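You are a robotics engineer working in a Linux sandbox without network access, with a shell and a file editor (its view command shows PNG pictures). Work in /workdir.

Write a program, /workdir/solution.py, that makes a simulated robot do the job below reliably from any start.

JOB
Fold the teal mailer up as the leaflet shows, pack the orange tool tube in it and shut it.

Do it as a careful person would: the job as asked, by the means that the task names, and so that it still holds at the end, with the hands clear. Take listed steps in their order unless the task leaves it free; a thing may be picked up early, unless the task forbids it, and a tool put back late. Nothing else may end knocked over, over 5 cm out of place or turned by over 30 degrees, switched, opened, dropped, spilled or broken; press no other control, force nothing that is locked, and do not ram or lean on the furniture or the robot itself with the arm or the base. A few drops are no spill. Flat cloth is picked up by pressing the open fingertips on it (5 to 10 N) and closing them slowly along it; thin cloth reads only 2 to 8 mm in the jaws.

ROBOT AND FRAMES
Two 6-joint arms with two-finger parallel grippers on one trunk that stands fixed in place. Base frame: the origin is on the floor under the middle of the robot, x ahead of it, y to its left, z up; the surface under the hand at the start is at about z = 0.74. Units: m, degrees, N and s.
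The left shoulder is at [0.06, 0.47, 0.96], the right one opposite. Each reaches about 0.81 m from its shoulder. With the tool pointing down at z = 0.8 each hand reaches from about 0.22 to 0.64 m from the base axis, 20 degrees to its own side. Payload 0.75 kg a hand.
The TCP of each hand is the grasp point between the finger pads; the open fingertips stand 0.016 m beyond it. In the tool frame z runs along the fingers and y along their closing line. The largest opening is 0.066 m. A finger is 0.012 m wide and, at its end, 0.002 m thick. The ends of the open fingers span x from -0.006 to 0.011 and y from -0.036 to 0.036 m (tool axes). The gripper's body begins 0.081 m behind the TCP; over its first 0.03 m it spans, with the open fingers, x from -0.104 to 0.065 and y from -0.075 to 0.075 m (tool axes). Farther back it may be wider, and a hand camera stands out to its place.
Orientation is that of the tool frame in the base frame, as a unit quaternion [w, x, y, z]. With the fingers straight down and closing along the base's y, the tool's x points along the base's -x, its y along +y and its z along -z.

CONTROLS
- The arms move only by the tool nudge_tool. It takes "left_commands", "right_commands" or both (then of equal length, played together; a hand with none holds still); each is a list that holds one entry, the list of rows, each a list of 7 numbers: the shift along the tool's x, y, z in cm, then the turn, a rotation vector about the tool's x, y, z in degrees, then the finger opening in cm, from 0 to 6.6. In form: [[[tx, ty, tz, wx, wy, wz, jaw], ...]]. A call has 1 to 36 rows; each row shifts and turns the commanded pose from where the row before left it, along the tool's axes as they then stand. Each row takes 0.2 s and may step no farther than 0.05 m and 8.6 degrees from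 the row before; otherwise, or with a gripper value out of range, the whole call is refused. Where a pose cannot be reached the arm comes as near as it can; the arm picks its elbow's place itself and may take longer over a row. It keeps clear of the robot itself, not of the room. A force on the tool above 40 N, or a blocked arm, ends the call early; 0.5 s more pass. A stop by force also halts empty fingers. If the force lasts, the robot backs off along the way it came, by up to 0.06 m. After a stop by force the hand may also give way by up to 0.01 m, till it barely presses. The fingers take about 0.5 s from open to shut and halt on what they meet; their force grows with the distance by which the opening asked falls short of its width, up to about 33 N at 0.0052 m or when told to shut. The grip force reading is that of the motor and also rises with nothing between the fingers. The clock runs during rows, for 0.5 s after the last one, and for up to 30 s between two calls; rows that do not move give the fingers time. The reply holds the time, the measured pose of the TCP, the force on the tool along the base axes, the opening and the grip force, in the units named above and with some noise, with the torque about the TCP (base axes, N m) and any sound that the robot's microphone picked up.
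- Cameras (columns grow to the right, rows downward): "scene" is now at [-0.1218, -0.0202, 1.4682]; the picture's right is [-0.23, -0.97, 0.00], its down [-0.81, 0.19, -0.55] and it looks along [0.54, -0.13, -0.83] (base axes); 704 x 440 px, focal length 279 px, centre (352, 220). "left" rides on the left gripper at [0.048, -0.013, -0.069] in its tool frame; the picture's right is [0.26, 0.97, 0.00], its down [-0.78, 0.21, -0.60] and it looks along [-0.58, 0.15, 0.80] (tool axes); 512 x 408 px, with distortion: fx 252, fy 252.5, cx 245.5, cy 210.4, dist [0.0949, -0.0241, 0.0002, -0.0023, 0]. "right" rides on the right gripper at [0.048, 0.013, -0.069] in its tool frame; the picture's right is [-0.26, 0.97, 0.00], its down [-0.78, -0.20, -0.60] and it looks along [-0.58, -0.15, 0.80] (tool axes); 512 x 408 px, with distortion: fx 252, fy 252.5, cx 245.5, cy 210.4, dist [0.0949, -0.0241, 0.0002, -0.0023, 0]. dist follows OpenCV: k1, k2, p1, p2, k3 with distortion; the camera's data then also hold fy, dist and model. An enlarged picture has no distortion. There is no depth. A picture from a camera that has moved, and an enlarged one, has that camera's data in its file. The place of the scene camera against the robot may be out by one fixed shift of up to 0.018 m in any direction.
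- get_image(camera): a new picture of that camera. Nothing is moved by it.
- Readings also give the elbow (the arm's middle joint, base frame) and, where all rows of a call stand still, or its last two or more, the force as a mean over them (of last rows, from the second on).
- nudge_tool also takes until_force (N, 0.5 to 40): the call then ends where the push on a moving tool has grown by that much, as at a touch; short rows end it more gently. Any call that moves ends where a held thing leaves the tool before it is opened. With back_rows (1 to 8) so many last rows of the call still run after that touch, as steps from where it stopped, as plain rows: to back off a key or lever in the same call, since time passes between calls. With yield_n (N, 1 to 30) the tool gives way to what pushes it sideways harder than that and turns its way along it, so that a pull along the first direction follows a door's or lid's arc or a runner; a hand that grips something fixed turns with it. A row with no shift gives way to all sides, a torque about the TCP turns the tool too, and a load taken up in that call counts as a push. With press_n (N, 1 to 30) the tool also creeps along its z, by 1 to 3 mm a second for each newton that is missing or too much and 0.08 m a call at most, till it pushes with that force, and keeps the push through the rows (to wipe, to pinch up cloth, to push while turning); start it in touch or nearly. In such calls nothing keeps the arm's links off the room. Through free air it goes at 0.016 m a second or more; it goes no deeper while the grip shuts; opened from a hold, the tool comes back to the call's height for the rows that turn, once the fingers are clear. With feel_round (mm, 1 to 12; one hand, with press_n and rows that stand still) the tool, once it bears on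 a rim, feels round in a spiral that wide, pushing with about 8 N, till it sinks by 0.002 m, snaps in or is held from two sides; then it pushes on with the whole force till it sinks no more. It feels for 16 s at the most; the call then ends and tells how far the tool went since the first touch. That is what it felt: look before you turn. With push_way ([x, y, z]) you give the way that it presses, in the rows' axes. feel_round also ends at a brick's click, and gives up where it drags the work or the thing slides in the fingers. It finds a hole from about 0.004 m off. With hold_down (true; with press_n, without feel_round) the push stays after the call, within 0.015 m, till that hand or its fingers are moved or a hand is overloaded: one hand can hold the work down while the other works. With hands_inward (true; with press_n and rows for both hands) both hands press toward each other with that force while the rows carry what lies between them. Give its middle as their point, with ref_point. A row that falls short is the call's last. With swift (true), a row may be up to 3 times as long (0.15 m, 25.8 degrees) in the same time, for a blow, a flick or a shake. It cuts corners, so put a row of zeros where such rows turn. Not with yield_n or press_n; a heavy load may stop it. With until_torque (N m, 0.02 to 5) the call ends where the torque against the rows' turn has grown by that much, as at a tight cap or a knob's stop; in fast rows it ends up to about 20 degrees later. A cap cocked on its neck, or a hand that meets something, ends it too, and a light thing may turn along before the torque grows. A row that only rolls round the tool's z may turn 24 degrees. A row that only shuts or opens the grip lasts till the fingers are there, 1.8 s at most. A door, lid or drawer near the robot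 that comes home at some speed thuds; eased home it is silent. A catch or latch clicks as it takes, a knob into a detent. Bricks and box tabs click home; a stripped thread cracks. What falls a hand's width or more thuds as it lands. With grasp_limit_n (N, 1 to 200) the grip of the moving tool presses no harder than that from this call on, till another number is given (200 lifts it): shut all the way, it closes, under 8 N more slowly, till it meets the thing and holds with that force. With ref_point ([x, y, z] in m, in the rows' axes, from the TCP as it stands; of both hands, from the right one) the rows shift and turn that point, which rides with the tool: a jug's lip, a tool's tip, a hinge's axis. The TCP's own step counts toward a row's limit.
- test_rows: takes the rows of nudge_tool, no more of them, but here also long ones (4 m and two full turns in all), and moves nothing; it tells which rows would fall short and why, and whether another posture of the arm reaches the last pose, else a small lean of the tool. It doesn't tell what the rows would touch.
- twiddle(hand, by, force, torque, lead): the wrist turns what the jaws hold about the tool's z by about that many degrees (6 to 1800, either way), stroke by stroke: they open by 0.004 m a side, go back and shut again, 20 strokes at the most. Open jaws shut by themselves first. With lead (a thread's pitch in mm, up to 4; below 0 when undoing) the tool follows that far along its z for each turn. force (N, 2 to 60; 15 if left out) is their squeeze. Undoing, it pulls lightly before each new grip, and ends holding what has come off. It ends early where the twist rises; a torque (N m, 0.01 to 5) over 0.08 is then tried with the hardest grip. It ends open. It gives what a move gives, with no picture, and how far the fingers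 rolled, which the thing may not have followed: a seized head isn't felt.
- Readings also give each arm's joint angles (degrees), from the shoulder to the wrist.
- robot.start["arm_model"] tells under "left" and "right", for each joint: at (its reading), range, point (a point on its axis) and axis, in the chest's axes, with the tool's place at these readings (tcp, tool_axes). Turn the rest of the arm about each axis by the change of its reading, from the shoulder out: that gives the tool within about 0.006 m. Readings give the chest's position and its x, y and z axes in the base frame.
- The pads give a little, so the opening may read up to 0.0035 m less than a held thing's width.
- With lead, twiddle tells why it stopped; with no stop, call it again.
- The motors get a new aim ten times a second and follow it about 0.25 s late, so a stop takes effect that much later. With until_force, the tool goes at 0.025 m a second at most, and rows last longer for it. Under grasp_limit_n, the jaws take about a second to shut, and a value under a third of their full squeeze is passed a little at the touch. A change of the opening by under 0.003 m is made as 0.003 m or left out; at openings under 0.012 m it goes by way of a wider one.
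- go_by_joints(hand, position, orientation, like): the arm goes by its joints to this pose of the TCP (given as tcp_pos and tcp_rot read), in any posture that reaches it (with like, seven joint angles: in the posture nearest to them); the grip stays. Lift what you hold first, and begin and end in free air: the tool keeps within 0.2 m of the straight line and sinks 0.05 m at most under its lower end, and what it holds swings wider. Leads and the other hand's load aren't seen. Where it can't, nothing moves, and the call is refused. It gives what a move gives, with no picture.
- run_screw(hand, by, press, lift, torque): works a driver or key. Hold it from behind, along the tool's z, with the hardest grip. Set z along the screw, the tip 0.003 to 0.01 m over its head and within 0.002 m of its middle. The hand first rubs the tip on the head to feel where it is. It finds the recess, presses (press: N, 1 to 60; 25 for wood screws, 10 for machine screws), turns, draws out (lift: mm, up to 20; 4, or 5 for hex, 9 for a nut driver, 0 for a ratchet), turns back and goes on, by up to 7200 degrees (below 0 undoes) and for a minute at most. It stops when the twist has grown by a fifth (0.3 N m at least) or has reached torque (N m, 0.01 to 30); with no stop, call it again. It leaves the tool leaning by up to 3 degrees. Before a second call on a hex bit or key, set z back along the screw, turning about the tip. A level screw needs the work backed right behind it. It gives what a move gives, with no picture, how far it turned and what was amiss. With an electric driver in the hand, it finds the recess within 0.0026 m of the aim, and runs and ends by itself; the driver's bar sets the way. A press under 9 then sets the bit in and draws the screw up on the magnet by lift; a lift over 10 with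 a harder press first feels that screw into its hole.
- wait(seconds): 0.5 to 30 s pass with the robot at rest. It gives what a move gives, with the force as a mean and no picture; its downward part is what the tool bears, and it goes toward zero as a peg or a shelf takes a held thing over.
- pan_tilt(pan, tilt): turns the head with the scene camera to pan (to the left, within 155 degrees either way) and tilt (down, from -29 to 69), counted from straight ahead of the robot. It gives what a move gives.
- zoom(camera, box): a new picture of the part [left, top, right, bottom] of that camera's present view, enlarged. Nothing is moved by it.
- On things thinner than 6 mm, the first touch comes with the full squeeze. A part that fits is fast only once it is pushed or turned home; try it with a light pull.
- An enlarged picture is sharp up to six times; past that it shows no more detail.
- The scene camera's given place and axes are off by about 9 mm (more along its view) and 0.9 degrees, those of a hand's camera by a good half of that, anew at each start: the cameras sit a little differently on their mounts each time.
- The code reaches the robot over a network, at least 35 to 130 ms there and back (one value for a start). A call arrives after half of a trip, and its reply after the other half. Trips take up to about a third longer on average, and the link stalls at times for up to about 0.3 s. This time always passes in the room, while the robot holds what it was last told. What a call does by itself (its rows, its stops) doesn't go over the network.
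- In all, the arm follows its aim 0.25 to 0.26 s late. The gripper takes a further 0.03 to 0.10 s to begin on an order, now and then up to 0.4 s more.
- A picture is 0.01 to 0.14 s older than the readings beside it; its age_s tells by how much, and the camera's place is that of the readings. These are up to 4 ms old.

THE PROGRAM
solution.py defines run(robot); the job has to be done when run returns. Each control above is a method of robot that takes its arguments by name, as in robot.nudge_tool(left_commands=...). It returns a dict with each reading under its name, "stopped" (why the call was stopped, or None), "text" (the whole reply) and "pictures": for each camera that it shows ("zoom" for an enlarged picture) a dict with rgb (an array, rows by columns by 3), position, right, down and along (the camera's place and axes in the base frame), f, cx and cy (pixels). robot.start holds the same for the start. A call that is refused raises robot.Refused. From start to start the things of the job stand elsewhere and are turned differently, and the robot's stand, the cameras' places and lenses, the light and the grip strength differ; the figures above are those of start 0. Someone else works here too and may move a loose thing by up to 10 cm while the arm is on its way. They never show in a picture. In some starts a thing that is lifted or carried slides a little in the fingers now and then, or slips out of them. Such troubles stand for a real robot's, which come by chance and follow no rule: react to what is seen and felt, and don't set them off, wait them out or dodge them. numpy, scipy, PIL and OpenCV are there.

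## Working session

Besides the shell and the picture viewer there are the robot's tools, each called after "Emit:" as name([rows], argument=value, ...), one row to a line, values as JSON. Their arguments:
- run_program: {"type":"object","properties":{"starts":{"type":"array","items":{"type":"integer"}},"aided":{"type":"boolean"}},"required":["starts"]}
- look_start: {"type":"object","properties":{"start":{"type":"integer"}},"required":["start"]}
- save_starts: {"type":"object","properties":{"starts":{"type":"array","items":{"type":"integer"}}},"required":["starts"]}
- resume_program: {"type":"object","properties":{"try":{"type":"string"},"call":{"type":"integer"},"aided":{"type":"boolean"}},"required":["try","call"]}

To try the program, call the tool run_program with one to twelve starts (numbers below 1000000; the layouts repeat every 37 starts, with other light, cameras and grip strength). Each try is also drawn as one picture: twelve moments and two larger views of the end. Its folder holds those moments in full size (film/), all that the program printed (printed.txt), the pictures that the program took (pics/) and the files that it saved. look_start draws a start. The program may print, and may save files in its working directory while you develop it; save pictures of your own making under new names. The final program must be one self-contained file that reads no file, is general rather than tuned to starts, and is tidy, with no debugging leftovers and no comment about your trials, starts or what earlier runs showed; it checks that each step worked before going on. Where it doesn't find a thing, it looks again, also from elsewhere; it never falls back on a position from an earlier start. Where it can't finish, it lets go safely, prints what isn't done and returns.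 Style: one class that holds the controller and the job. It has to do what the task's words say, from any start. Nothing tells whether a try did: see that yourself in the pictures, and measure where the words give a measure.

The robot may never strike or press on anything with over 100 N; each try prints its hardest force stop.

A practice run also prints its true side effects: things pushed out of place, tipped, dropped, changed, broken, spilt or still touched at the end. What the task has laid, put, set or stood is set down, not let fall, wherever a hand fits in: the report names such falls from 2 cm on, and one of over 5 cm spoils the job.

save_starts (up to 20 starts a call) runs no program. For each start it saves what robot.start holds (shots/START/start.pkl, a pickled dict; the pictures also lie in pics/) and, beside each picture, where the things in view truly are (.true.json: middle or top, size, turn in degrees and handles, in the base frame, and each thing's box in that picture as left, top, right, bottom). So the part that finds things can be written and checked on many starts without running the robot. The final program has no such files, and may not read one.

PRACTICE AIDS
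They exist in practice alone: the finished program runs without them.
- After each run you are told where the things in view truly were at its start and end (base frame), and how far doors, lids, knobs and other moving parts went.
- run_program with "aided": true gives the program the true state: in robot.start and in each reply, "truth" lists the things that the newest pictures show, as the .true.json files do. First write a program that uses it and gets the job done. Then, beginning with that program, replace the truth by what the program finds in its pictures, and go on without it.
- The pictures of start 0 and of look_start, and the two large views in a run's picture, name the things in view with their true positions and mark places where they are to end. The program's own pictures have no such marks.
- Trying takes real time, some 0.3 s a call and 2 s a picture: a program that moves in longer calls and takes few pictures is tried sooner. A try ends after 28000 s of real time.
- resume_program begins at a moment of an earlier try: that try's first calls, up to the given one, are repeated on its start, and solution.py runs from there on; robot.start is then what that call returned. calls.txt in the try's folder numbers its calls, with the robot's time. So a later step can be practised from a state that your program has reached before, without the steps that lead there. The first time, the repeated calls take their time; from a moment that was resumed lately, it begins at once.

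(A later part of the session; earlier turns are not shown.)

```bash
cd /workdir && cat harness.py mock.py dv.py
```

```text
import sys,pickle,importlib; sys.path.insert(0,'/workdir')
import numpy as np
from ops import *
import ops
from dev import zoomat
np.set_printoptions(precision=3,suppress=True,linewidth=200)
ab=lambda k:''.join(w[0] for w in k.split())
class Dev(Ops):
    mock=False; qh=None; quiet=False; half=55; aim=(20,0,50)
    def truth(s,r): return {t['name'].replace('teal mailer ',''):t for t in r.get('truth',[])}
    def take(s,T):
        s.ang=getattr(s,'ang',{}); s.ang.update({k:t['now'] for k,t in T.items() if 'now' in t and (s.mock or 'teal' not in k)})
    def snap(s,aim=None,half=None):
        return s.truth(s.robot.reply() if s.mock else zoomat(s.robot,s.origin+s.axes@np.array(aim or s.aim)/1000,half or s.half,s.cam))
    def measure(s):
        T=s.snap(); s.take(T); t=T.get('teal mailer')
        if t: s.origin=np.array([*t['centre'][:2],0.74]); s.axes=turn(Z,t['yaw']+90)
        return T
    def peek(s,key,aim,half=12):
        T=s.snap(aim,half); s.take(T); print('peek',' '.join(f"{ab(k)}={x['now']:.0f}" for k,x in sorted(T.items()) if 'now' in x)); return s.ang[key]
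    def note(s,tag,*a,shot=0,aim=None,half=None,**view):
        if s.quiet or getattr(s,'only',None) and tag not in s.only: return
        t=f"{tag} {' '.join(f'{x:.1f}' for x in a)}"
        if shot or s.mock:
            T=s.snap(aim,half); m=T.get('teal mailer')
            t+=' | '+' '.join(f"{ab(k)}={x['now']:.0f}" for k,x in sorted(T.items()) if abs(x.get('now',0))>0.5)
            if m: t+=f" | M{(1000*s.axes.T@(np.array(m['centre'])-s.origin)-[0,0,1.5]).round().astype(int)} {m['yaw']+90-np.degrees(rotvec(s.axes)[2]):.0f} t{m['tilt']}"
        for h in SIDE:
            e=1000*s.axes.T@(s.true_tip(h)[0]-s.goal[h][0])
            if np.linalg.norm(e)>2.5: t+=f' {h[0]}err{e.round().astype(int)}'
            if abs(s.trim[h]).max()>0.005: t+=f" {h[0]}F{(s.axes.T@s.reply[h+'_contact_force']).round().astype(int)}"
        if s.mock:
            t+=' '+s.robot.report()+(' '+str(np.degrees(s.goal[s.qh][2]).round().astype(int)) if s.qh else '')
            if shot: s.robot.shot(tag,**{**s.view,**view})
        print(t+''.join(' '+l for l in s.reply['text'].split('\n') if l.startswith('heard')))
    def save(s,name):
        d=dict(s.__dict__); d.pop('robot'); pickle.dump(d,open(name+'.pkl','wb')); print('SAVE',name,s.reply['t'])
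    @classmethod
    def load(k,robot,path):
        s=k.__new__(k); s.__dict__.update(pickle.load(open(path,'rb'))); s.robot=robot; return s
def setcal(s,st):
    C=pickle.load(open('/workdir/cal3.pkl','rb')); s.fault={h:np.r_[C[st,h][:6],C[st,h][12:]] for h in SIDE}
def real(robot,st=18):
    s=Dev(robot); s.cam=robot.start['pictures']['scene']; setcal(s,st); s.resync()
    for h in('right','left'): s.jump(h,s.home(h,np.radians([0,0,0,0,70,0])))
    s.measure(); return s
def mocked(view={},**kw):
    import mock
    r=mock.Mock(**kw); Dev.mock=True; Dev.DROOP=0; s=Dev(r); s.view=view
    for h in SIDE: s.jump(h,s.home(h,np.radians([0,0,0,0,70,0])))
    s.measure(); return s
def clearance(s,h,way,ang={},skip=(),near=None,other=True):
    """least gap (mm) of the hand at a waypoint to the things of the surrogate"""
    import mujoco
    r=s.robot; m=r.m
    if not hasattr(r,'d2'): r.d2=mujoco.MjData(m)
    d=r.d2; d.qpos[:]=r.d.qpos
    try: q=s.solve(h,way[0],way[1],np.array([0,.5,1.3,0,1.5,0]) if near is None else near)
    except Trouble: return -99,'reach',None
    d.qpos[r.ai[h]:r.ai[h]+8]=[*q,way[2]/2000,way[2]/2000]
    for n,i in zip(r.N,r.qa):
        for k in(n,n.split(' ',1)[-1]):
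            if k in ang: d.qpos[i]=np.radians(ang[k])
    mujoco.mj_kinematics(m,d); best=(40,'')
    for g in r.G[h]:
        for o in r.O+(r.G[OTHER[h]] if other else []):
            if 'finger' in r.names[g] and r.names[o] in skip: continue
            if r.names[o]!='table' and np.linalg.norm(d.geom_xpos[g]-d.geom_xpos[o])>m.geom_rbound[g]+m.geom_rbound[o]+0.04: continue
            e=1000*mujoco.mj_geomDistance(m,d,g,o,0.04,None)
            if 'finger' in r.names[g]: e=e*3+6
            if e<best[0] and e not in(0,6): best=(e,r.names[g].split()[1]+'|'+r.names[o])
    return round(best[0]),best[1],np.degrees(q).round().astype(int)
def search(s,h,cases,azs,tilts,rolls,jaw=0,finger=0,n=6,skip=('floor',),other=False):
    res=[]
    for az in azs:
      for tilt in tilts:
        for roll in rolls:
            c=min((clearance(s,h,s.at(h,p,lean(az,tilt,roll),jaw,finger=finger),ang,skip,other=other) for p,ang in cases),key=lambda c:c[0])
            if c[2] is not None and abs(c[2][[3,5]]).max()<160 and abs(c[2][4])>20 and c[2][2]>45: res.append((c[0],az,tilt,roll,c[1],c[2]))
    res.sort(key=lambda r:-r[0])
    for r in res[:n]: print('  ',*r)
def best(s,h,cases,x0,jaw=0,finger=0,skip=('floor','table'),flip=False,n=250,sig=(12,4,15),other=False,q5=18):
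    """local random search of (az,tilt,roll)"""
    rng=np.random.default_rng(0); near=np.array([0,.5,1.3,0,-20 if flip else 20,0])
    def f(x):
        c=min((clearance(s,h,s.at(h,p,lean(*x),jaw,finger=finger),ang,skip,near,other) for p,ang in cases),key=lambda c:c[0])
        if c[2] is None: return (-99,'',None)
        return (c[0]-max(0,abs(c[2][[3,5]]).max()-155)-2*max(0,q5-abs(c[2][4])),*c[1:])
    x=np.array(x0,float); b=f(x)
    for i in range(n):
        y=(x+rng.normal(size=3)*sig*rng.choice([.3,1,2])).round(); c=f(y)
        if c[0]>=b[0]: x,b=y,c
    print('  ',b[0],x.astype(int),*b[1:]); return x
"""My own rough surrogate of arms + blank, for designing paths offline."""
import numpy as np, mujoco, cv2, copy
from dev import *
from kin import *
KP=np.array([130,220,250,35,125,10.])
# name: parent, hinge point (u,v), axis, outline
def panels():
    D={'floor':(None,(0,0),None,[(-56.5,-93),(56.5,-93),(56.5,93),(-56.5,93)]),
     'front wall':('floor',(-56.5,0),(0,1),[(-56.5,-91.5),(-110.5,-91.5),(-110.5,91.5),(-56.5,91.5)]),
     'back wall':('floor',(56.5,0),(0,-1),[(56.5,-91.5),(109.7,-91.5),(109.7,91.5),(56.5,91.5)]),
     'lid':('back wall',(109.7,0),(0,-1),[(109.7,-83.5),(220.5,-83.5),(220.5,83.5),(109.7,83.5)]),
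     'tuck flap':('lid',(219,0),(0,-1),[(219,-78),(247,-78),(262,-71),(267.5,-55),(267.5,55),(262,71),(247,78),(219,78)])}
    for n,s in(('left',1),('right',-1)):
        m=lambda P:[(u,s*v) for u,v in P]; ear=[(60,90.5),(60,141),(63,144),(92,144),(106.5,119),(108.5,90.5)]
        D[n+' front ear']=('front wall',(0,s*90.5),(s,0),m([(-u,v) for u,v in ear]))
        D[n+' back ear']=('back wall',(0,s*90.5),(s,0),m(ear))
        D[n+' outer wall']=('floor',(0,s*93.5),(s,0),m([(-58.5,94.5),(58.5,94.5),(58.5,148.5),(-58.5,148.5)]))
        D[n+' wall top']=(n+' outer wall',(0,s*147),(s,0),m([(-54.5,147),(54.5,147),(54.5,154),(-54.5,154)]))
        D[n+' inner wall']=(n+' wall top',(0,s*154),(s,0),m([(-54.5,154),(54.5,154),(51.5,205.5),(-51.5,205.5)]))
        D[n+' lid wing']=('lid',(0,s*82.5),(s,0),m([(113,82.5),(117,98),(125,105.5),(143,119),(159,127),(198.5,127),(213.5,82.5)]))
    return D
PAN=panels()
f3=lambda a:' '.join(f'{x:.6g}' for x in np.ravel(a))
def build(x,y,yaw,tube,mu,up=False):
    A=[];
    def body(n):
        par,h,ax,o=PAN[n]; V=[(u-h[0],v-h[1],z) for u,v in o for z in(-1.5,1.5)]; A.append(f'<mesh name="{n}" vertex="{f3(np.array(V)/1000)}"/>')
        if par is None: t=f'<body name="{n}" pos="{x} {y} 0.7415" euler="0 0 {yaw}"><freejoint name="box"/>'
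        else: t=f'<body name="{n}" pos="{f3(np.r_[np.subtract(h,PAN[par][1]),0]/1000)}"><joint name="{n}" axis="{ax[0]} {ax[1]} 0" range="-80 172" armature="2e-5" damping="0.02"/>'
        t+=f'<geom name="{n}" type="mesh" mesh="{n}" density="150" friction="{mu}" rgba="0.2 0.7 0.7 1"/>'
        return t+''.join(body(k) for k in PAN if PAN[k][0]==n)+'</body>'
    B=body('floor'); ACT=''
    for s in(1,-1):
        V=[(xx,s*yy,16-d) for d,xs,ys in((0,(-0.7,10),(0,1.6)),(60,(-21,24),(4.5,26)),(88,(-27,30),(7,26))) for xx in xs for yy in ys]
        A.append(f'<mesh name="f{s}" vertex="{f3(np.array(V)/1000)}"/>')
    for h in SH:
        g=lambda n,lo,hi:f'<geom name="{h} {n}" class="arm" type="box" pos="{f3((np.add(lo,hi)/2*[1,1,-1]+[0,0,16])/1000)}" size="{f3(np.subtract(hi,lo)/2000)}"/>'
        fl=[0.27,3.6,1.8,0.09,0.39,0.026]; J=lambda i,ax:f'<joint name="{h}{i}" axis="{ax}" armature="{[.2,.4,.3,.02,.05,.005][i]}" frictionloss="{fl[i]}" damping="{KP[i]*0.12}"/>'
        cy=13*(-1 if h=='left' else 1)
        B+=f'''<body pos="{f3(SH[h])}" gravcomp="1">{J(0,"0 0 1")}{J(1,"0 1 0")}<geom name="{h} upper" class="arm" type="capsule" fromto="0 0 0 0 0 .3" size=".025"/>
        <body pos=".06 0 .3" euler="0 -90 0" gravcomp="1">{J(2,"0 1 0")}<geom name="{h} fore" class="arm" type="capsule" fromto="0 0 0 .29 0 0" size=".028"/>
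        <body pos=".3 0 0" gravcomp="1">{J(3,"1 0 0")}{J(4,"0 1 0")}{J(5,"1 0 0")}<inertial pos="0 0 0" mass=".1" diaginertia="1e-3 1e-3 1e-3"/>
        <body name="{h} tool" pos=".2 0 0" quat="{f3(qR(F))}" gravcomp="1">{g("rail",(-22,-77,88),(22,77,120))}{g("d405",(-108,-23,110),(-20,23,158))}{g("cam",(42,cy-12,85),(66,cy+12,110))}{g("wrist",(-25,-25,120),(25,25,225))}'''
        for s in(1,-1):
            B+=f'<body gravcomp="1"><joint name="{h} f{s}" type="slide" axis="0 {s} 0" range="0 .034" damping="60" armature=".3"/><geom name="{h} finger{s}" class="arm" type="mesh" mesh="f{s}" contype="{2 if h=="left" else 4}" friction="1.0"/></body>'
        B+='</body></body></body></body>'
        ACT+=''.join(f'<position joint="{h}{i}" kp="{KP[i]}"/>' for i in range(6))+''.join(f'<position joint="{h} f{s}" kp="12000" forcerange="-30 30"/>' for s in(1,-1))
    EQ=''.join(f'<joint joint1="{h} f1" joint2="{h} f-1" solref=".004 1" solimp=".99 .999 .001"/>' for h in SH)
    return f'''<mujoco><option timestep="0.002" integrator="implicitfast" cone="elliptic" impratio="10"/>
    <default><geom solref=".004 1" solimp=".98 .999 .001"/><default class="arm"><geom density="300" contype="2" conaffinity="1" rgba=".3 .3 .3 1" friction="1.0"/></default></default>
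    <asset>{"".join(A)}</asset><worldbody><geom name="table" type="plane" size="2 2 .1" pos="0 0 .74" friction="{mu}" rgba=".8 .65 .4 1"/>
    <geom name="deck" type="box" pos="0 0 .8115" size=".195 .6 .0215" rgba=".45 .45 .5 1"/>
    <geom name="leaflet" type="box" pos="{0.595 if x<0.28 or up else 0.66} 0 .84" euler="0 18 0" size=".002 .16 .105" rgba="1 1 1 1"/>
    <body name="tube" pos="{tube[0]} {tube[1]} .7535" euler="0 0 {tube[2]}"><freejoint name="tube"/><geom name="tube" type="box" size=".0655 .0135 .0135" mass=".1" friction="{mu}" rgba="1 .5 0 1"/></body>
    {B}</worldbody><equality>{EQ}</equality><actuator>{ACT}</actuator></mujoco>'''
class Mock:
    class Refused(Exception): pass
    def __init__(s,x=0.275,y=0,yaw=0,tube=(0.47,0.3,0),ang={},mu=0.5,k=2.2,built=False):
        s.m=m=mujoco.MjModel.from_xml_string(build(x,y,yaw,tube,mu,built or ang.get("back wall",0)>50)); s.d=d=mujoco.MjData(m)
        s.N=[n for n in PAN if n!='floor']; s.ji=[m.joint(n).id for n in s.N]; s.qa=m.jnt_qposadr[s.ji]
        ln=[np.ptp(np.array(PAN[n][3])[:,0 if PAN[n][2][0] else 1])/1000 for n in s.N]; m.jnt_stiffness[s.ji]=k*np.array(ln); m.dof_frictionloss[m.jnt_dofadr[s.ji]]=k*np.array(ln)*0.09
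        for n,a in ang.items():
            for nn,i in zip(s.N,s.qa):
                if nn==n or nn.split(' ',1)[-1]==n: d.qpos[i]=m.qpos_spring[i]=np.radians(a)
        for n,i,j in zip(s.N,s.qa,s.ji):
            if built and ('wall' in n or 'ear' in n): m.jnt_stiffness[j]*=60; m.dof_damping[m.jnt_dofadr[j]]=0.5; d.qpos[i]=m.qpos_spring[i]=np.pi/2
        s.built=built; s.cmd={}; s.qc={}; s.jaw={}; s.ai={h:m.jnt_qposadr[m.joint(h+'0').id] for h in SH}; s.hits={}; s.near={}; s.frames=[]; s.fmax=0
        for h,sg in(('left',1),('right',-1)):
            s.cmd[h]=(np.array([0.3,0.35*sg,1.0]),R0); s.qc[h]=ik(h,*s.cmd[h]); s.jaw[h]=0.066; d.qpos[s.ai[h]:s.ai[h]+8]=[*s.qc[h],.033,.033]
        s.names=[m.geom(i).name for i in range(m.ngeom)]
        s.G={h:[i for i,n in enumerate(s.names) if n.startswith(h) and n.split()[1] in('rail','d405','cam','wrist','fore','finger1','finger-1')] for h in SH}
        s.O=[i for i,n in enumerate(s.names) if n in PAN or n in('deck','leaflet','table')]
        s.step({},0.3); s.start=s.reply()
    def step(s,tg,T):
        m,d=s.m,s.d; n=int(round(T/0.02)); q0={h:s.qc[h].copy() for h in SH}
        for k in range(1,n+1):
            for i,h in enumerate(SH):
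                if h in tg:
                    s.qc[h]=q0[h]+(tg[h][0]-q0[h])*k/n
                    s.jaw[h]+=np.clip((tg[h][1] if tg[h][1]>0 else -0.006)-s.jaw[h],-0.003,0.003)
                d.ctrl[8*i:8*i+8]=[*s.qc[h],s.jaw[h]/2,s.jaw[h]/2]
            mujoco.mj_step(m,d,10)
            a=d.qpos[s.qa]; r=m.qpos_spring[s.qa]
            r=r+(a-r>0.25)*np.maximum(0.555*a-r,0)*0.02/1.0; m.qpos_spring[s.qa]=np.minimum(r,a+0.56)
        f=np.zeros(6); s.tf=np.zeros(3)
        for i in range(d.ncon):
            c=d.contact[i]; a,b=s.names[c.geom1],s.names[c.geom2]; mujoco.mj_contactForce(m,d,i,f)
            if a=='table' and b in PAN: s.tf+=c.frame.reshape(3,3).T@f[:3]
            if f[0]>0.05 and not('table' in(a,b) and(a in PAN or b in PAN or 'tube' in(a,b))): k=tuple(sorted((a,b))); s.hits[k]=max(s.hits.get(k,0),f[0])
        if tg:
            for h in SH:
                for g in s.G[h]:
                    for o in (s.O if 'finger' not in s.names[g] else [])+(s.G['right'] if h=='left' else []):
                        lim=0.03 if o not in s.O else 0.008
                        if s.names[o]!='table' and np.linalg.norm(d.geom_xpos[g]-d.geom_xpos[o])>m.geom_rbound[g]+m.geom_rbound[o]+lim: continue
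                        e=mujoco.mj_geomDistance(m,d,g,o,lim,None)
                        if e<lim and e!=0: k=(s.names[g],s.names[o]); s.near[k]=min(s.near.get(k,1),e)
    def reply(s):
        r={'stopped':None,'text':'','t':s.d.time,'pictures':{'scene':None}}
        for h in SH:
            q=s.d.qpos[s.ai[h]:s.ai[h]+8]; p,R=fk(h,q[:6]); a=np.degrees(q[:6])*SG[h]
            r[h+'_tcp_pos']=p; r[h+'_tcp_rot']=qR(R); r[h+'_joint angles']=[a[0],a[1],0,*a[2:]]; r[h+'_grip_width']=q[6]+q[7]
            r[h+'_contact_force']=np.linalg.lstsq(jac(h,q[:6]).T,KP*(q[:6]-s.qc[h]),rcond=None)[0][:3]
        b=s.d.body('floor'); R=b.xmat.reshape(3,3); t=s.d.body('tube'); Rt=t.xmat.reshape(3,3)
        r['truth']=[dict(name='teal mailer',centre=b.xpos.copy(),yaw=round(np.degrees(np.arctan2(R[1,0],R[0,0]))-90,1),tilt=round(np.degrees(np.arccos(min(1,R[2,2]))))),
          dict(name='orange tool tube',centre=t.xpos.copy(),yaw=np.degrees(np.arctan2(Rt[1,0],Rt[0,0])))]+[dict(name='teal mailer '+n,now=np.degrees(s.d.qpos[i])) for n,i in zip(s.N,s.qa)]
        return r
    def nudge_tool(s,left_commands=None,right_commands=None,**kw):
        C={h:c[0] for h,c in(('left',left_commands),('right',right_commands)) if c}
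        for i in range(len(next(iter(C.values())))):
            tg={}
            for h in C:
                w=np.array(C[h][i]); p,R=s.cmd[h]
                if np.linalg.norm(w[:3])>5 or np.linalg.norm(w[3:6])>8.6 and np.linalg.norm(w[3:5])>1e-6: raise s.Refused(f'row {w}')
                s.cmd[h]=(p+R@w[:3]/100,R@Ro.from_rotvec(np.radians(w[3:6])).as_matrix()); tg[h]=(ik(h,*s.cmd[h],s.qc[h]),w[6]/100)
            s.step(tg,0.2)
        s.step(tg,0.5); return s.reply()
    def go_by_joints(s,hand,position,orientation,like=None):
        s.cmd[hand]=(np.array(position),Rq(orientation)); q=ik(hand,*s.cmd[hand],np.radians(np.delete(like,2))*SG[hand]); s.qc[hand]=q; s.d.qpos[s.ai[hand]:s.ai[hand]+6]=q; s.step({},0.4); return s.reply()
    def wait(s,seconds): s.step({},min(seconds,4)); return s.reply()
    def report(s):
        ab=lambda k:k.replace('left','L').replace('right','R').replace(' wall','').replace(' lid wing',' wing').replace('finger','f')
        t=' '.join(f'[{ab(a)}|{ab(b)} {f:.0f}]' for (a,b),f in s.hits.items() if f>0.5 and not(a=='floor' and 'finger' in b)); n=' '.join(f'[{ab(a)}|{ab(b)} {1000*e:.0f}]' for (a,b),e in s.near.items())
        s.hits={}; s.near={}; return f'T{s.tf.round().astype(int)} '+t+(' NEAR '+n if n else '')
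    def shot(s,tag='',az=200,el=35,at=None,half=0.2,W=330,H=250):
        m,d=s.m,s.d; at=d.body('floor').xpos+[0.01,0,0.07] if at is None else np.array(at)
        e=np.array([np.cos(np.radians(el))*np.cos(np.radians(az)),np.cos(np.radians(el))*np.sin(np.radians(az)),np.sin(np.radians(el))]); r=np.cross(-e,[0,0,1]); r/=np.linalg.norm(r); dn=np.cross(-e,r)
        X,Y=np.meshgrid(np.linspace(-half,half,W),np.linspace(-half*H/W,half*H/W,H)); V=(-2*e+X[...,None]*r+Y[...,None]*dn).reshape(-1,3); V/=np.linalg.norm(V,axis=1)[:,None]
        gid=np.zeros(W*H,'i4'); dist=np.zeros(W*H); nr=np.zeros(3*W*H); m.geom('deck').group=3; m.geom('leaflet').group=3
        mujoco.mj_multiRay(m,d,at+2*e,V.ravel(),np.array([1,1,1,0,0,0],'u1'),1,-1,gid,dist,nr,W*H,100.)
        sh=0.55+0.45*np.abs(nr.reshape(-1,3)@np.array([0.45,0.3,0.84])); im=(m.geom_rgba[gid,2::-1]*sh[:,None]*255).reshape(H,W,3); g=gid.reshape(H,W); im[g<0]=230
        im[1:][g[1:]!=g[:-1]]=0; im[:,1:][g[:,1:]!=g[:,:-1]]=0; im=im.astype('u1').copy(); cv2.putText(im,tag,(3,13),0,0.45,(0,0,255),1); s.frames.append(im)
    def sheet(s,cols=4):
        F=s.frames+[s.frames[0]*0]*(-len(s.frames)%cols); cv2.imwrite('/workdir/m.png',np.vstack([np.hstack(F[i:i+cols]) for i in range(0,len(F),cols)]))
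if __name__=='__main__':
    import time; t=time.time(); r=Mock(ang={'front wall':88,'back wall':88,'front ear':85,'back ear':85,'left outer wall':40,'left wall top':50,'left inner wall':50}); r.wait(3); print(time.time()-t,r.report())
    r.shot('a'); r.shot('b',az=180,el=10,half=0.5); print(time.time()-t); r.sheet(2)
from see import *
import json,glob,time,pickle
from dev import load
np.set_printoptions(precision=2,suppress=True,linewidth=200)
FLAT=dict.fromkeys(PANELS,0.)
ab=lambda k:''.join(w[0] for w in k.split())
def doubt(pose,ang=1e-3,**k): return np.r_[pose,[k.get(ab(n),ang) for n in PANELS]]
def draw(c,cam,pose,ang,span=3):
    o,A=pose; pn,pt,px,out=borders(c,1000*(cam[0]-o)@A,A.T@cam[1],folded(ang)); off,f,h=offsets(c,px,out,span)
    im=cv2.resize(c['rgb'],None,fx=2,fy=2)[:,:,::-1].copy()
    for p,o_,a,b,n in zip(px,off,f,h,out):
        cv2.circle(im,tuple(int(x) for x in 2*p+1),2,(0,255,0) if a and abs(o_)<0.7 else (0,255,255) if a and abs(o_)<1.5 else (255,0,0) if b else (0,0,255),-1)
    return im
def show(a): return ' '.join(f'{ab(k)}={v:.0f}' for k,v in a.items() if abs(v)>0.5)
def pic(f): return colours(load(f))
def ang(base=FLAT,**k): return {n:float(k.get(ab(n),base[n])) for n in PANELS}
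def relcam(cam,p,true):
    """camera such that the fitted pose p becomes the true one"""
    R=true[1]@p[1].T; return true[0]+R@(cam[0]-p[0]),R@cam[1]
```

```bash
cd /workdir && ls runs | tail -30 | tr '\n' ' '; ls runs/047_start18 runs/054_start18; head -5 runs/047_start18/calls.txt | cut -c1-250; tail -5 runs/047_start18/calls.txt | cut -c1-250; cat dev.py | head -60; cat last.sh
```

```text
033_start18 034_start18 035_start18 036_start18 037_start18 038_start18 039_start18 040_start18 040_start4 041_start18 042_start18 043_start18 044_start18 045_start18 046_start18 047_start18 048_start18 049_start18 050_start18 051_start18 052_start18 053_start18 054_start18 055_start0 055_start1 055_start2 055_start3 055_start4 055_start5 056_start1 runs/047_start18:
a.pkl
b.pkl
calls.txt
film
film.png
pics
printed.txt
solution.py

runs/054_start18:
calls.txt
film
film.png
pics
printed.txt
solution.py
1 1.4 s go_by_joints
2 3.1 s go_by_joints
3 3.2 s zoom
4 3.2 s zoom
5 4.4 s go_by_joints
422 692.0 s nudge_tool
423 694.8 s nudge_tool
424 696.4 s nudge_tool
425 700.4 s nudge_tool
426 700.5 s zoom
import numpy as np, time, os, sys, pickle, cv2
from scipy.spatial.transform import Rotation as Ro, Slerp
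def Rq(q): return Ro.from_quat([q[1],q[2],q[3],q[0]]).as_matrix()
def qR(R):
    q=Ro.from_matrix(R).as_quat(); return [float(q[3]),float(q[0]),float(q[1]),float(q[2])]
def rot(ax,deg): return Ro.from_euler(ax,deg,degrees=True).as_matrix()
def rv(R): return np.degrees(Ro.from_matrix(R).as_rotvec())
R0=np.diag([-1.,1,-1])
np.set_printoptions(precision=4,suppress=True,linewidth=200)
def zoomat(robot,P,half=40,c=None):
    c=c or robot.start['pictures']['scene']
    d=np.array(P)-c['position']; z=d@c['along']
    u=c['cx']+c['f']*(d@c['right'])/z; v=c['cy']+c['f']*(d@c['down'])/z
    return robot.zoom(camera='scene',box=[u-half*1.6,v-half,u+half*1.6,v+half])
def load(png):
    import json
    d=json.load(open(png[:-4]+'.json')); d={k:(np.array(v) if isinstance(v,list) else v) for k,v in d.items()}
    d['rgb']=cv2.imread(png)[:,:,::-1].copy(); return d

TIP=np.array([0.0025,0,0.016])
def frame(z,x):
    z=np.array(z,float); z/=np.linalg.norm(z); x=np.array(x,float); x-=z*(x@z); x/=np.linalg.norm(x)
    return np.c_[x,np.cross(z,x),z]
class Ctl:
    def __init__(s,robot):
        s.robot=robot; s.r=robot.start; s.cmd={}
        for h in('left','right'):
            s.cmd[h]=[np.array(s.r[h+'_tcp_pos']),Rq(s.r[h+'_tcp_rot']),6.6]
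        s.cam=robot.start['pictures'].get('scene') if robot.start.get('pictures') else None
    def read(s,h): return np.array(s.r[h+'_tcp_pos']),Rq(s.r[h+'_tcp_rot'])
    def tip(s,h):
        p,R=s.read(h); return p+R@TIP
    def jump(s,h,tip,R):
        p=np.array(tip)-R@TIP
        s.r=s.robot.go_by_joints(hand=h,position=[float(a) for a in p],orientation=qR(R)); s.cmd[h][:2]=p,R
    def rows(s,h,way,v,w):
        p,R,j=s.cmd[h]; t=p+R@TIP; out=[]
        for t2,R2,j2 in way:
            t2=t if t2 is None else np.array(t2,float); R2=R if R2 is None else R2; j2=j if j2 is None else j2
            d=Ro.from_matrix(R.T@R2).as_rotvec()
            n=max(1,int(np.ceil(max(np.linalg.norm(t2-t)/(v*0.2),np.degrees(np.linalg.norm(d))/(w*0.2))-1e-6)))
            for k in range(1,n+1):
                Rk=R@Ro.from_rotvec(d*k/n).as_matrix(); out.append((t+(t2-t)*k/n-Rk@TIP,Rk,j2))
            t,R,j=t2,R2,j2
        return out
    def go(s,v=0.1,w=35,hold=0,kw={},**ways):
        P={h:s.rows(h,way,v,w) for h,way in ways.items()}
        n=max(len(a) for a in P.values())+hold
        for h in P: P[h]+= [P[h][-1]]*(n-len(P[h]))
        for i in range(0,n,36):
            args={}
            for h in P:
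                rows=[]
                for p,R,j in P[h][i:i+36]:
                    p0,R1,_=s.cmd[h]
                    rows.append([float(a) for a in (*(100*R1.T@(p-p0)),*rv(R1.T@R),j)]); s.cmd[h]=[p,R,j]
                args[h+'_commands']=[rows]
            s.r=s.robot.nudge_tool(**args,**kw)
            if s.r['stopped']: print('STOP',s.r['stopped']); break
        return s.r
d=$(ls -d /workdir/runs/* | tail -1); echo $d
```

```bash
cd /workdir && for r in 039 040 041 042 043 044 045 046 047 048; do echo "== $r"; ls runs/${r}_start18 | tr '\n' ' '; echo; done; for r in 040 041 042; do echo "== $r"; cat runs/${r}_start18/printed.txt | cut -c1-170 | head -70; done
```

```text
== 039
a.pkl b.pkl c.pkl calls.txt film film.png pics printed.txt solution.py 
== 040
a.pkl b.pkl c.pkl calls.txt d.pkl e.pkl f.pkl film film.png g.pkl pics printed.txt solution.py 
== 041
a.pkl calls.txt film film.png pics printed.txt solution.py 
== 042
a.pkl b.pkl calls.txt film film.png pics printed.txt solution.py 
== 043
a.pkl b.pkl calls.txt film film.png pics printed.txt solution.py 
== 044
a.pkl b.pkl calls.txt film film.png pics printed.txt solution.py 
== 045
a.pkl b.pkl calls.txt film film.png pics printed.txt solution.py 
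== 046
a.pkl calls.txt film film.png pics printed.txt solution.py 
== 047
a.pkl b.pkl calls.txt film film.png pics printed.txt solution.py 
== 048
a.pkl b.pkl c.pkl calls.txt film film.png pics printed.txt solution.py 
== 040
SAVE a 38.5
arc 78.3 74.5 42.4 | bw=67 lbe=16 | M[-1  0  0] 0 t0 lerr[ 0 -1  4] lF[ 3 -1 -2] rerr[-1 -2  0]
grip 77.8 75.0 42.0 2.5 | bw=63 lbe=16 l=2 | M[-2  1  0] 0 t0 lerr[ 0 -1  3] lF[-4  8  6] rerr[-1 -2  0]
alone 53.2 75.6 47.2 | bw=92 lbe=11 | M[-4  2  0] -1 t0 lerr[-9 -1  3]
tipped 23.9 76.1 33.7 | bw=133 lwt=1 l=-1 | M[-5  2  0] -2 t0 lerr[-2 -1  2] rerr[ 2 -2  0]
SAVE b 99.5
pressed 15.0 2.4 26.6 9.1 25.2 | bw=142 lbe=-11 lwt=1 rbe=-11 rfe=1 | M[-5  2  0] -2 t0 rerr[ 7 -4  2]
pressed 18.7 0.3 25.4 9.2 23.1 | bw=146 lbe=-20 lwt=1 rbe=-20 rfe=1 | M[-5  2  0] -2 t0 rerr[ 6 -4  0]
end  | bw=91 rbe=-22 rfe=1 | M[-15   3   0] -3 t0
SAVE c 131.6
SAVE d 152.7
arc 76.5 73.6 42.3 | bw=86 fw=68 lbe=-22 lfe=15 lwt=1 rbe=-22 rfe=1 rwt=1 | M[0 0 0] 0 t0 lerr[ 2 -2  4] lF[-2 -2 -5] rerr[ 0 -3  0]
grip 71.6 76.0 43.1 2.5 | bw=86 fw=65 lbe=-22 lfe=15 lwt=1 rbe=-22 rfe=1 rwt=1 | M[2 0 0] -1 t0 lerr[6 0 4] lF[ 4 -6  0]
alone 54.4 76.4 46.7 | bw=86 fw=86 lbe=-22 lfe=13 lwt=1 rfe=1 | M[4 1 1] 0 t0 lerr[ 8 -1  3]
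tipped 27.5 78.9 36.1 | bw=86 fw=127 lbe=-22 lfe=1 lwt=1 row=1 | M[0 4 0] 0 t0 lerr[-1  2  4] rerr[ 1 -1  2]
SAVE e 217.9
pressed 15.0 3.1 22.4 3.0 25.9 | bw=84 fw=147 lbe=-22 lfe=-23 lwt=1 rbe=-22 rfe=-22 rwt=1 | M[-2  2  0] -1 t0 lerr[2 2 0] rerr[-3  2  3]
pressed 19.7 2.1 21.2 3.3 24.9 | bw=84 fw=149 lbe=-22 lfe=-29 lwt=1 rbe=-22 rfe=-29 rwt=1 | M[-2  2  0] -1 t0 lerr[3 2 1] rerr[-2  2  2]
pressed 22.8 1.3 20.8 3.3 24.1 | bw=84 fw=150 lbe=-22 lfe=-34 lwt=1 rbe=-22 rfe=-34 rwt=1 | M[-2  2  0] -1 t0 lerr[3 2 2] rerr[-2  2  1]
pressed 24.8 0.5 20.5 3.4 23.3 | bw=84 fw=152 lbe=-22 lfe=-40 lwt=1 rbe=-22 rfe=-40 rwt=1 | M[-2  2  0] -1 t0 lerr[2 2 2]
end  | lfe=-40 rbe=-22 rfe=-40 rwt=1 | M[ 7 -2  0] -2 t0 lerr[2 2 5]
SAVE f 250.3
SAVE g 271.3
== 041
behind 94.1 124.4 20.9 | bw=83 fw=95 lbe=-22 lfe=-40 lwt=1 rbe=-22 rfe=-40 rwt=1 | M[0 0 0] 0 t0
sw  | bw=83 fw=95 lbe=-11 lfe=-40 lwt=1 rbe=-22 rfe=-40 rwt=1 | M[0 0 0] 0 t0 lerr[ 3 -1  0]
sw  | bw=84 fw=95 lbe=14 lfe=-40 lwt=1 rbe=-22 rfe=-40 rwt=1 | M[0 0 0] 0 t0
sw  | bw=86 fw=95 lbe=32 lfe=-40 lwt=1 rbe=-22 rfe=-40 rwt=1 | M[0 0 0] 0 t0
sw  | bw=88 fw=95 lbe=54 lfe=-40 lwt=1 rbe=-22 rfe=-40 rwt=1 | M[0 0 0] 0 t0
sw  | bw=88 fw=95 lbe=79 lfe=-40 lwt=1 rbe=-22 rfe=-40 rwt=1 | M[0 0 0] 0 t0
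sw  | bw=83 fw=95 lbe=107 lfe=-40 lwt=1 rbe=-22 rfe=-40 rwt=1 | M[0 0 0] 0 t0
sw  | bw=79 fw=95 lbe=128 lfe=-40 lwt=1 rbe=-22 rfe=-40 rwt=1 | M[0 0 0] 0 t0
pinched 58.4 75.5 28.4 4.3 | bw=87 fw=95 lbe=172 lfe=-40 lwt=1 l=1 rbe=-22 rfe=-40 rwt=1 | M[0 0 0] 0 t0 lerr[3 1 1]
end  | bw=86 fw=95 lbe=92 lfe=-40 lwt=1 l=1 rbe=-22 rfe=-40 rwt=1 | M[0 0 0] 0 t0
behind 104.7 118.7 20.2 | bw=86 fw=95 lbe=92 lfe=-40 lwt=1 l=1 rbe=-22 rfe=-40 rwt=1 | M[0 0 0] 0 t0
sw  | bw=86 fw=96 lbe=92 lfe=-32 lwt=1 l=1 rbe=-22 rfe=-40 rwt=1 | M[ 0 -1  0] 0 t0
sw  | bw=86 fw=98 lbe=92 lwt=1 l=1 rbe=-22 rfe=-40 rwt=1 | M[ 0 -1  0] 0 t0
sw  | bw=86 fw=98 lbe=92 lfe=16 lwt=1 l=1 rbe=-22 rfe=-40 rwt=1 | M[ 0 -1  0] 0 t0
sw  | bw=86 fw=99 lbe=92 lfe=17 lwt=1 l=1 rbe=-22 rfe=-40 rwt=1 | M[ 4 -4  1] -4 t0 lerr[-1  3 -1] rerr[ 2 -2  1]
sw  | bw=86 fw=101 lbe=92 lfe=17 low=-1 lwt=1 l=1 rbe=-22 rfe=-40 rwt=1 | M[ 8 -7  1] -6 t0 lerr[-2  3 -2] rerr[ 4 -4  1]
sw  | bw=86 fw=101 lbe=92 lfe=17 low=-1 lwt=1 l=1 rbe=-22 rfe=-40 rwt=1 | M[ 9 -8  1] -7 t0 lerr[-3  6 -3] rerr[ 6 -5  1]
sw  | bw=86 fw=101 lbe=92 lfe=11 lwt=1 l=1 rbe=-22 rfe=-40 rwt=1 | M[ 9 -8  0] -7 t0 rerr[ 5 -5  1]
pinched 54.8 71.8 29.7 0.0 | bw=86 fw=96 lbe=92 lfe=4 lwt=1 l=1 rbe=-22 rfe=-40 rwt=1 | M[ 9 -8  0] -7 t0 lerr[ 1 -3  2] rerr[ 5 -5  1]
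end  | bw=86 fw=96 lbe=92 lfe=4 lwt=1 l=1 rbe=-22 rfe=-40 rwt=1 | M[ 9 -9  0] -7 t0 lerr[-2  1 -3] rerr[ 5 -5  1]
SAVE a 331.4
peek bw=86 fw=96 lbe=92 lfe=4 low=0 lwt=1 l=1 rbe=-22 rfe=-40 riw=-0 rlw=0 row=0 rwt=1
peek bw=86 fw=96 lbe=92 lfe=4 low=0 lwt=1 l=1 rbe=-22 rfe=-40 riw=-0 rlw=0 row=0 rwt=1
== 042
pushed 67.8 74.9 38.8 | bw=86 fw=81 lbe=92 lfe=-16 rbe=-22 rfe=-42 | M[-9  6  1] 5 t0 lerr[7 3 2] rerr[-8  4  0]
nudged  | bw=86 fw=82 lbe=92 lfe=-5 rbe=-22 rfe=-42 | M[-9  6  0] 5 t0 rerr[-8  4  0]
SAVE a 385.5
sw  | bw=86 fw=82 lbe=91 lfe=-5 rbe=-22 rfe=-40 | M[-9  6  0] 5 t0 rerr[-8  4  0]
sw  | bw=86 fw=82 lbe=91 lfe=-5 rbe=-22 rfe=-40 | M[-9  6  0] 5 t0 rerr[-8  4  0]
sw  | bw=86 fw=82 lbe=91 lfe=-5 rbe=-22 rfe=-40 | M[-9  6  0] 5 t0 rerr[-8  4  0]
sw  | bw=86 fw=82 lbe=91 lfe=-6 rbe=-22 rfe=-40 | M[-9  6  0] 5 t0 rerr[-8  4  0]
sw  | bw=86 fw=81 lbe=91 lfe=-14 rbe=-22 rfe=-40 | M[-9  6  0] 5 t0 rerr[-8  4  0]
sw  | bw=86 fw=81 lbe=91 lfe=-26 rbe=-22 rfe=-40 | M[-9  6  0] 5 t0 lerr[4 3 0] rerr[-8  4  0]
sw  | bw=86 fw=81 lbe=91 lfe=-23 rbe=-22 rfe=-40 | M[-9  6  0] 5 t0 lerr[8 5 0] rerr[-8  4  0]
pinched 54.5 73.5 28.8 0.0 | bw=86 fw=81 lbe=91 lfe=-5 rbe=-22 rfe=-40 | M[-9  6  0] 5 t0 rerr[-7  4  0]
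end  | bw=86 fw=81 lbe=91 lfe=-5 rbe=-22 rfe=-41 | M[-9  6  0] 6 t0 lerr[-1 -2 -1] rerr[-8  4  0]
SAVE b 408.5
peek bw=86 fw=81 lbe=91 lfe=-5 low=0 lwt=-0 l=0 rbe=-22 rfe=-41 riw=0 rlw=0 row=0 rwt=-0
```

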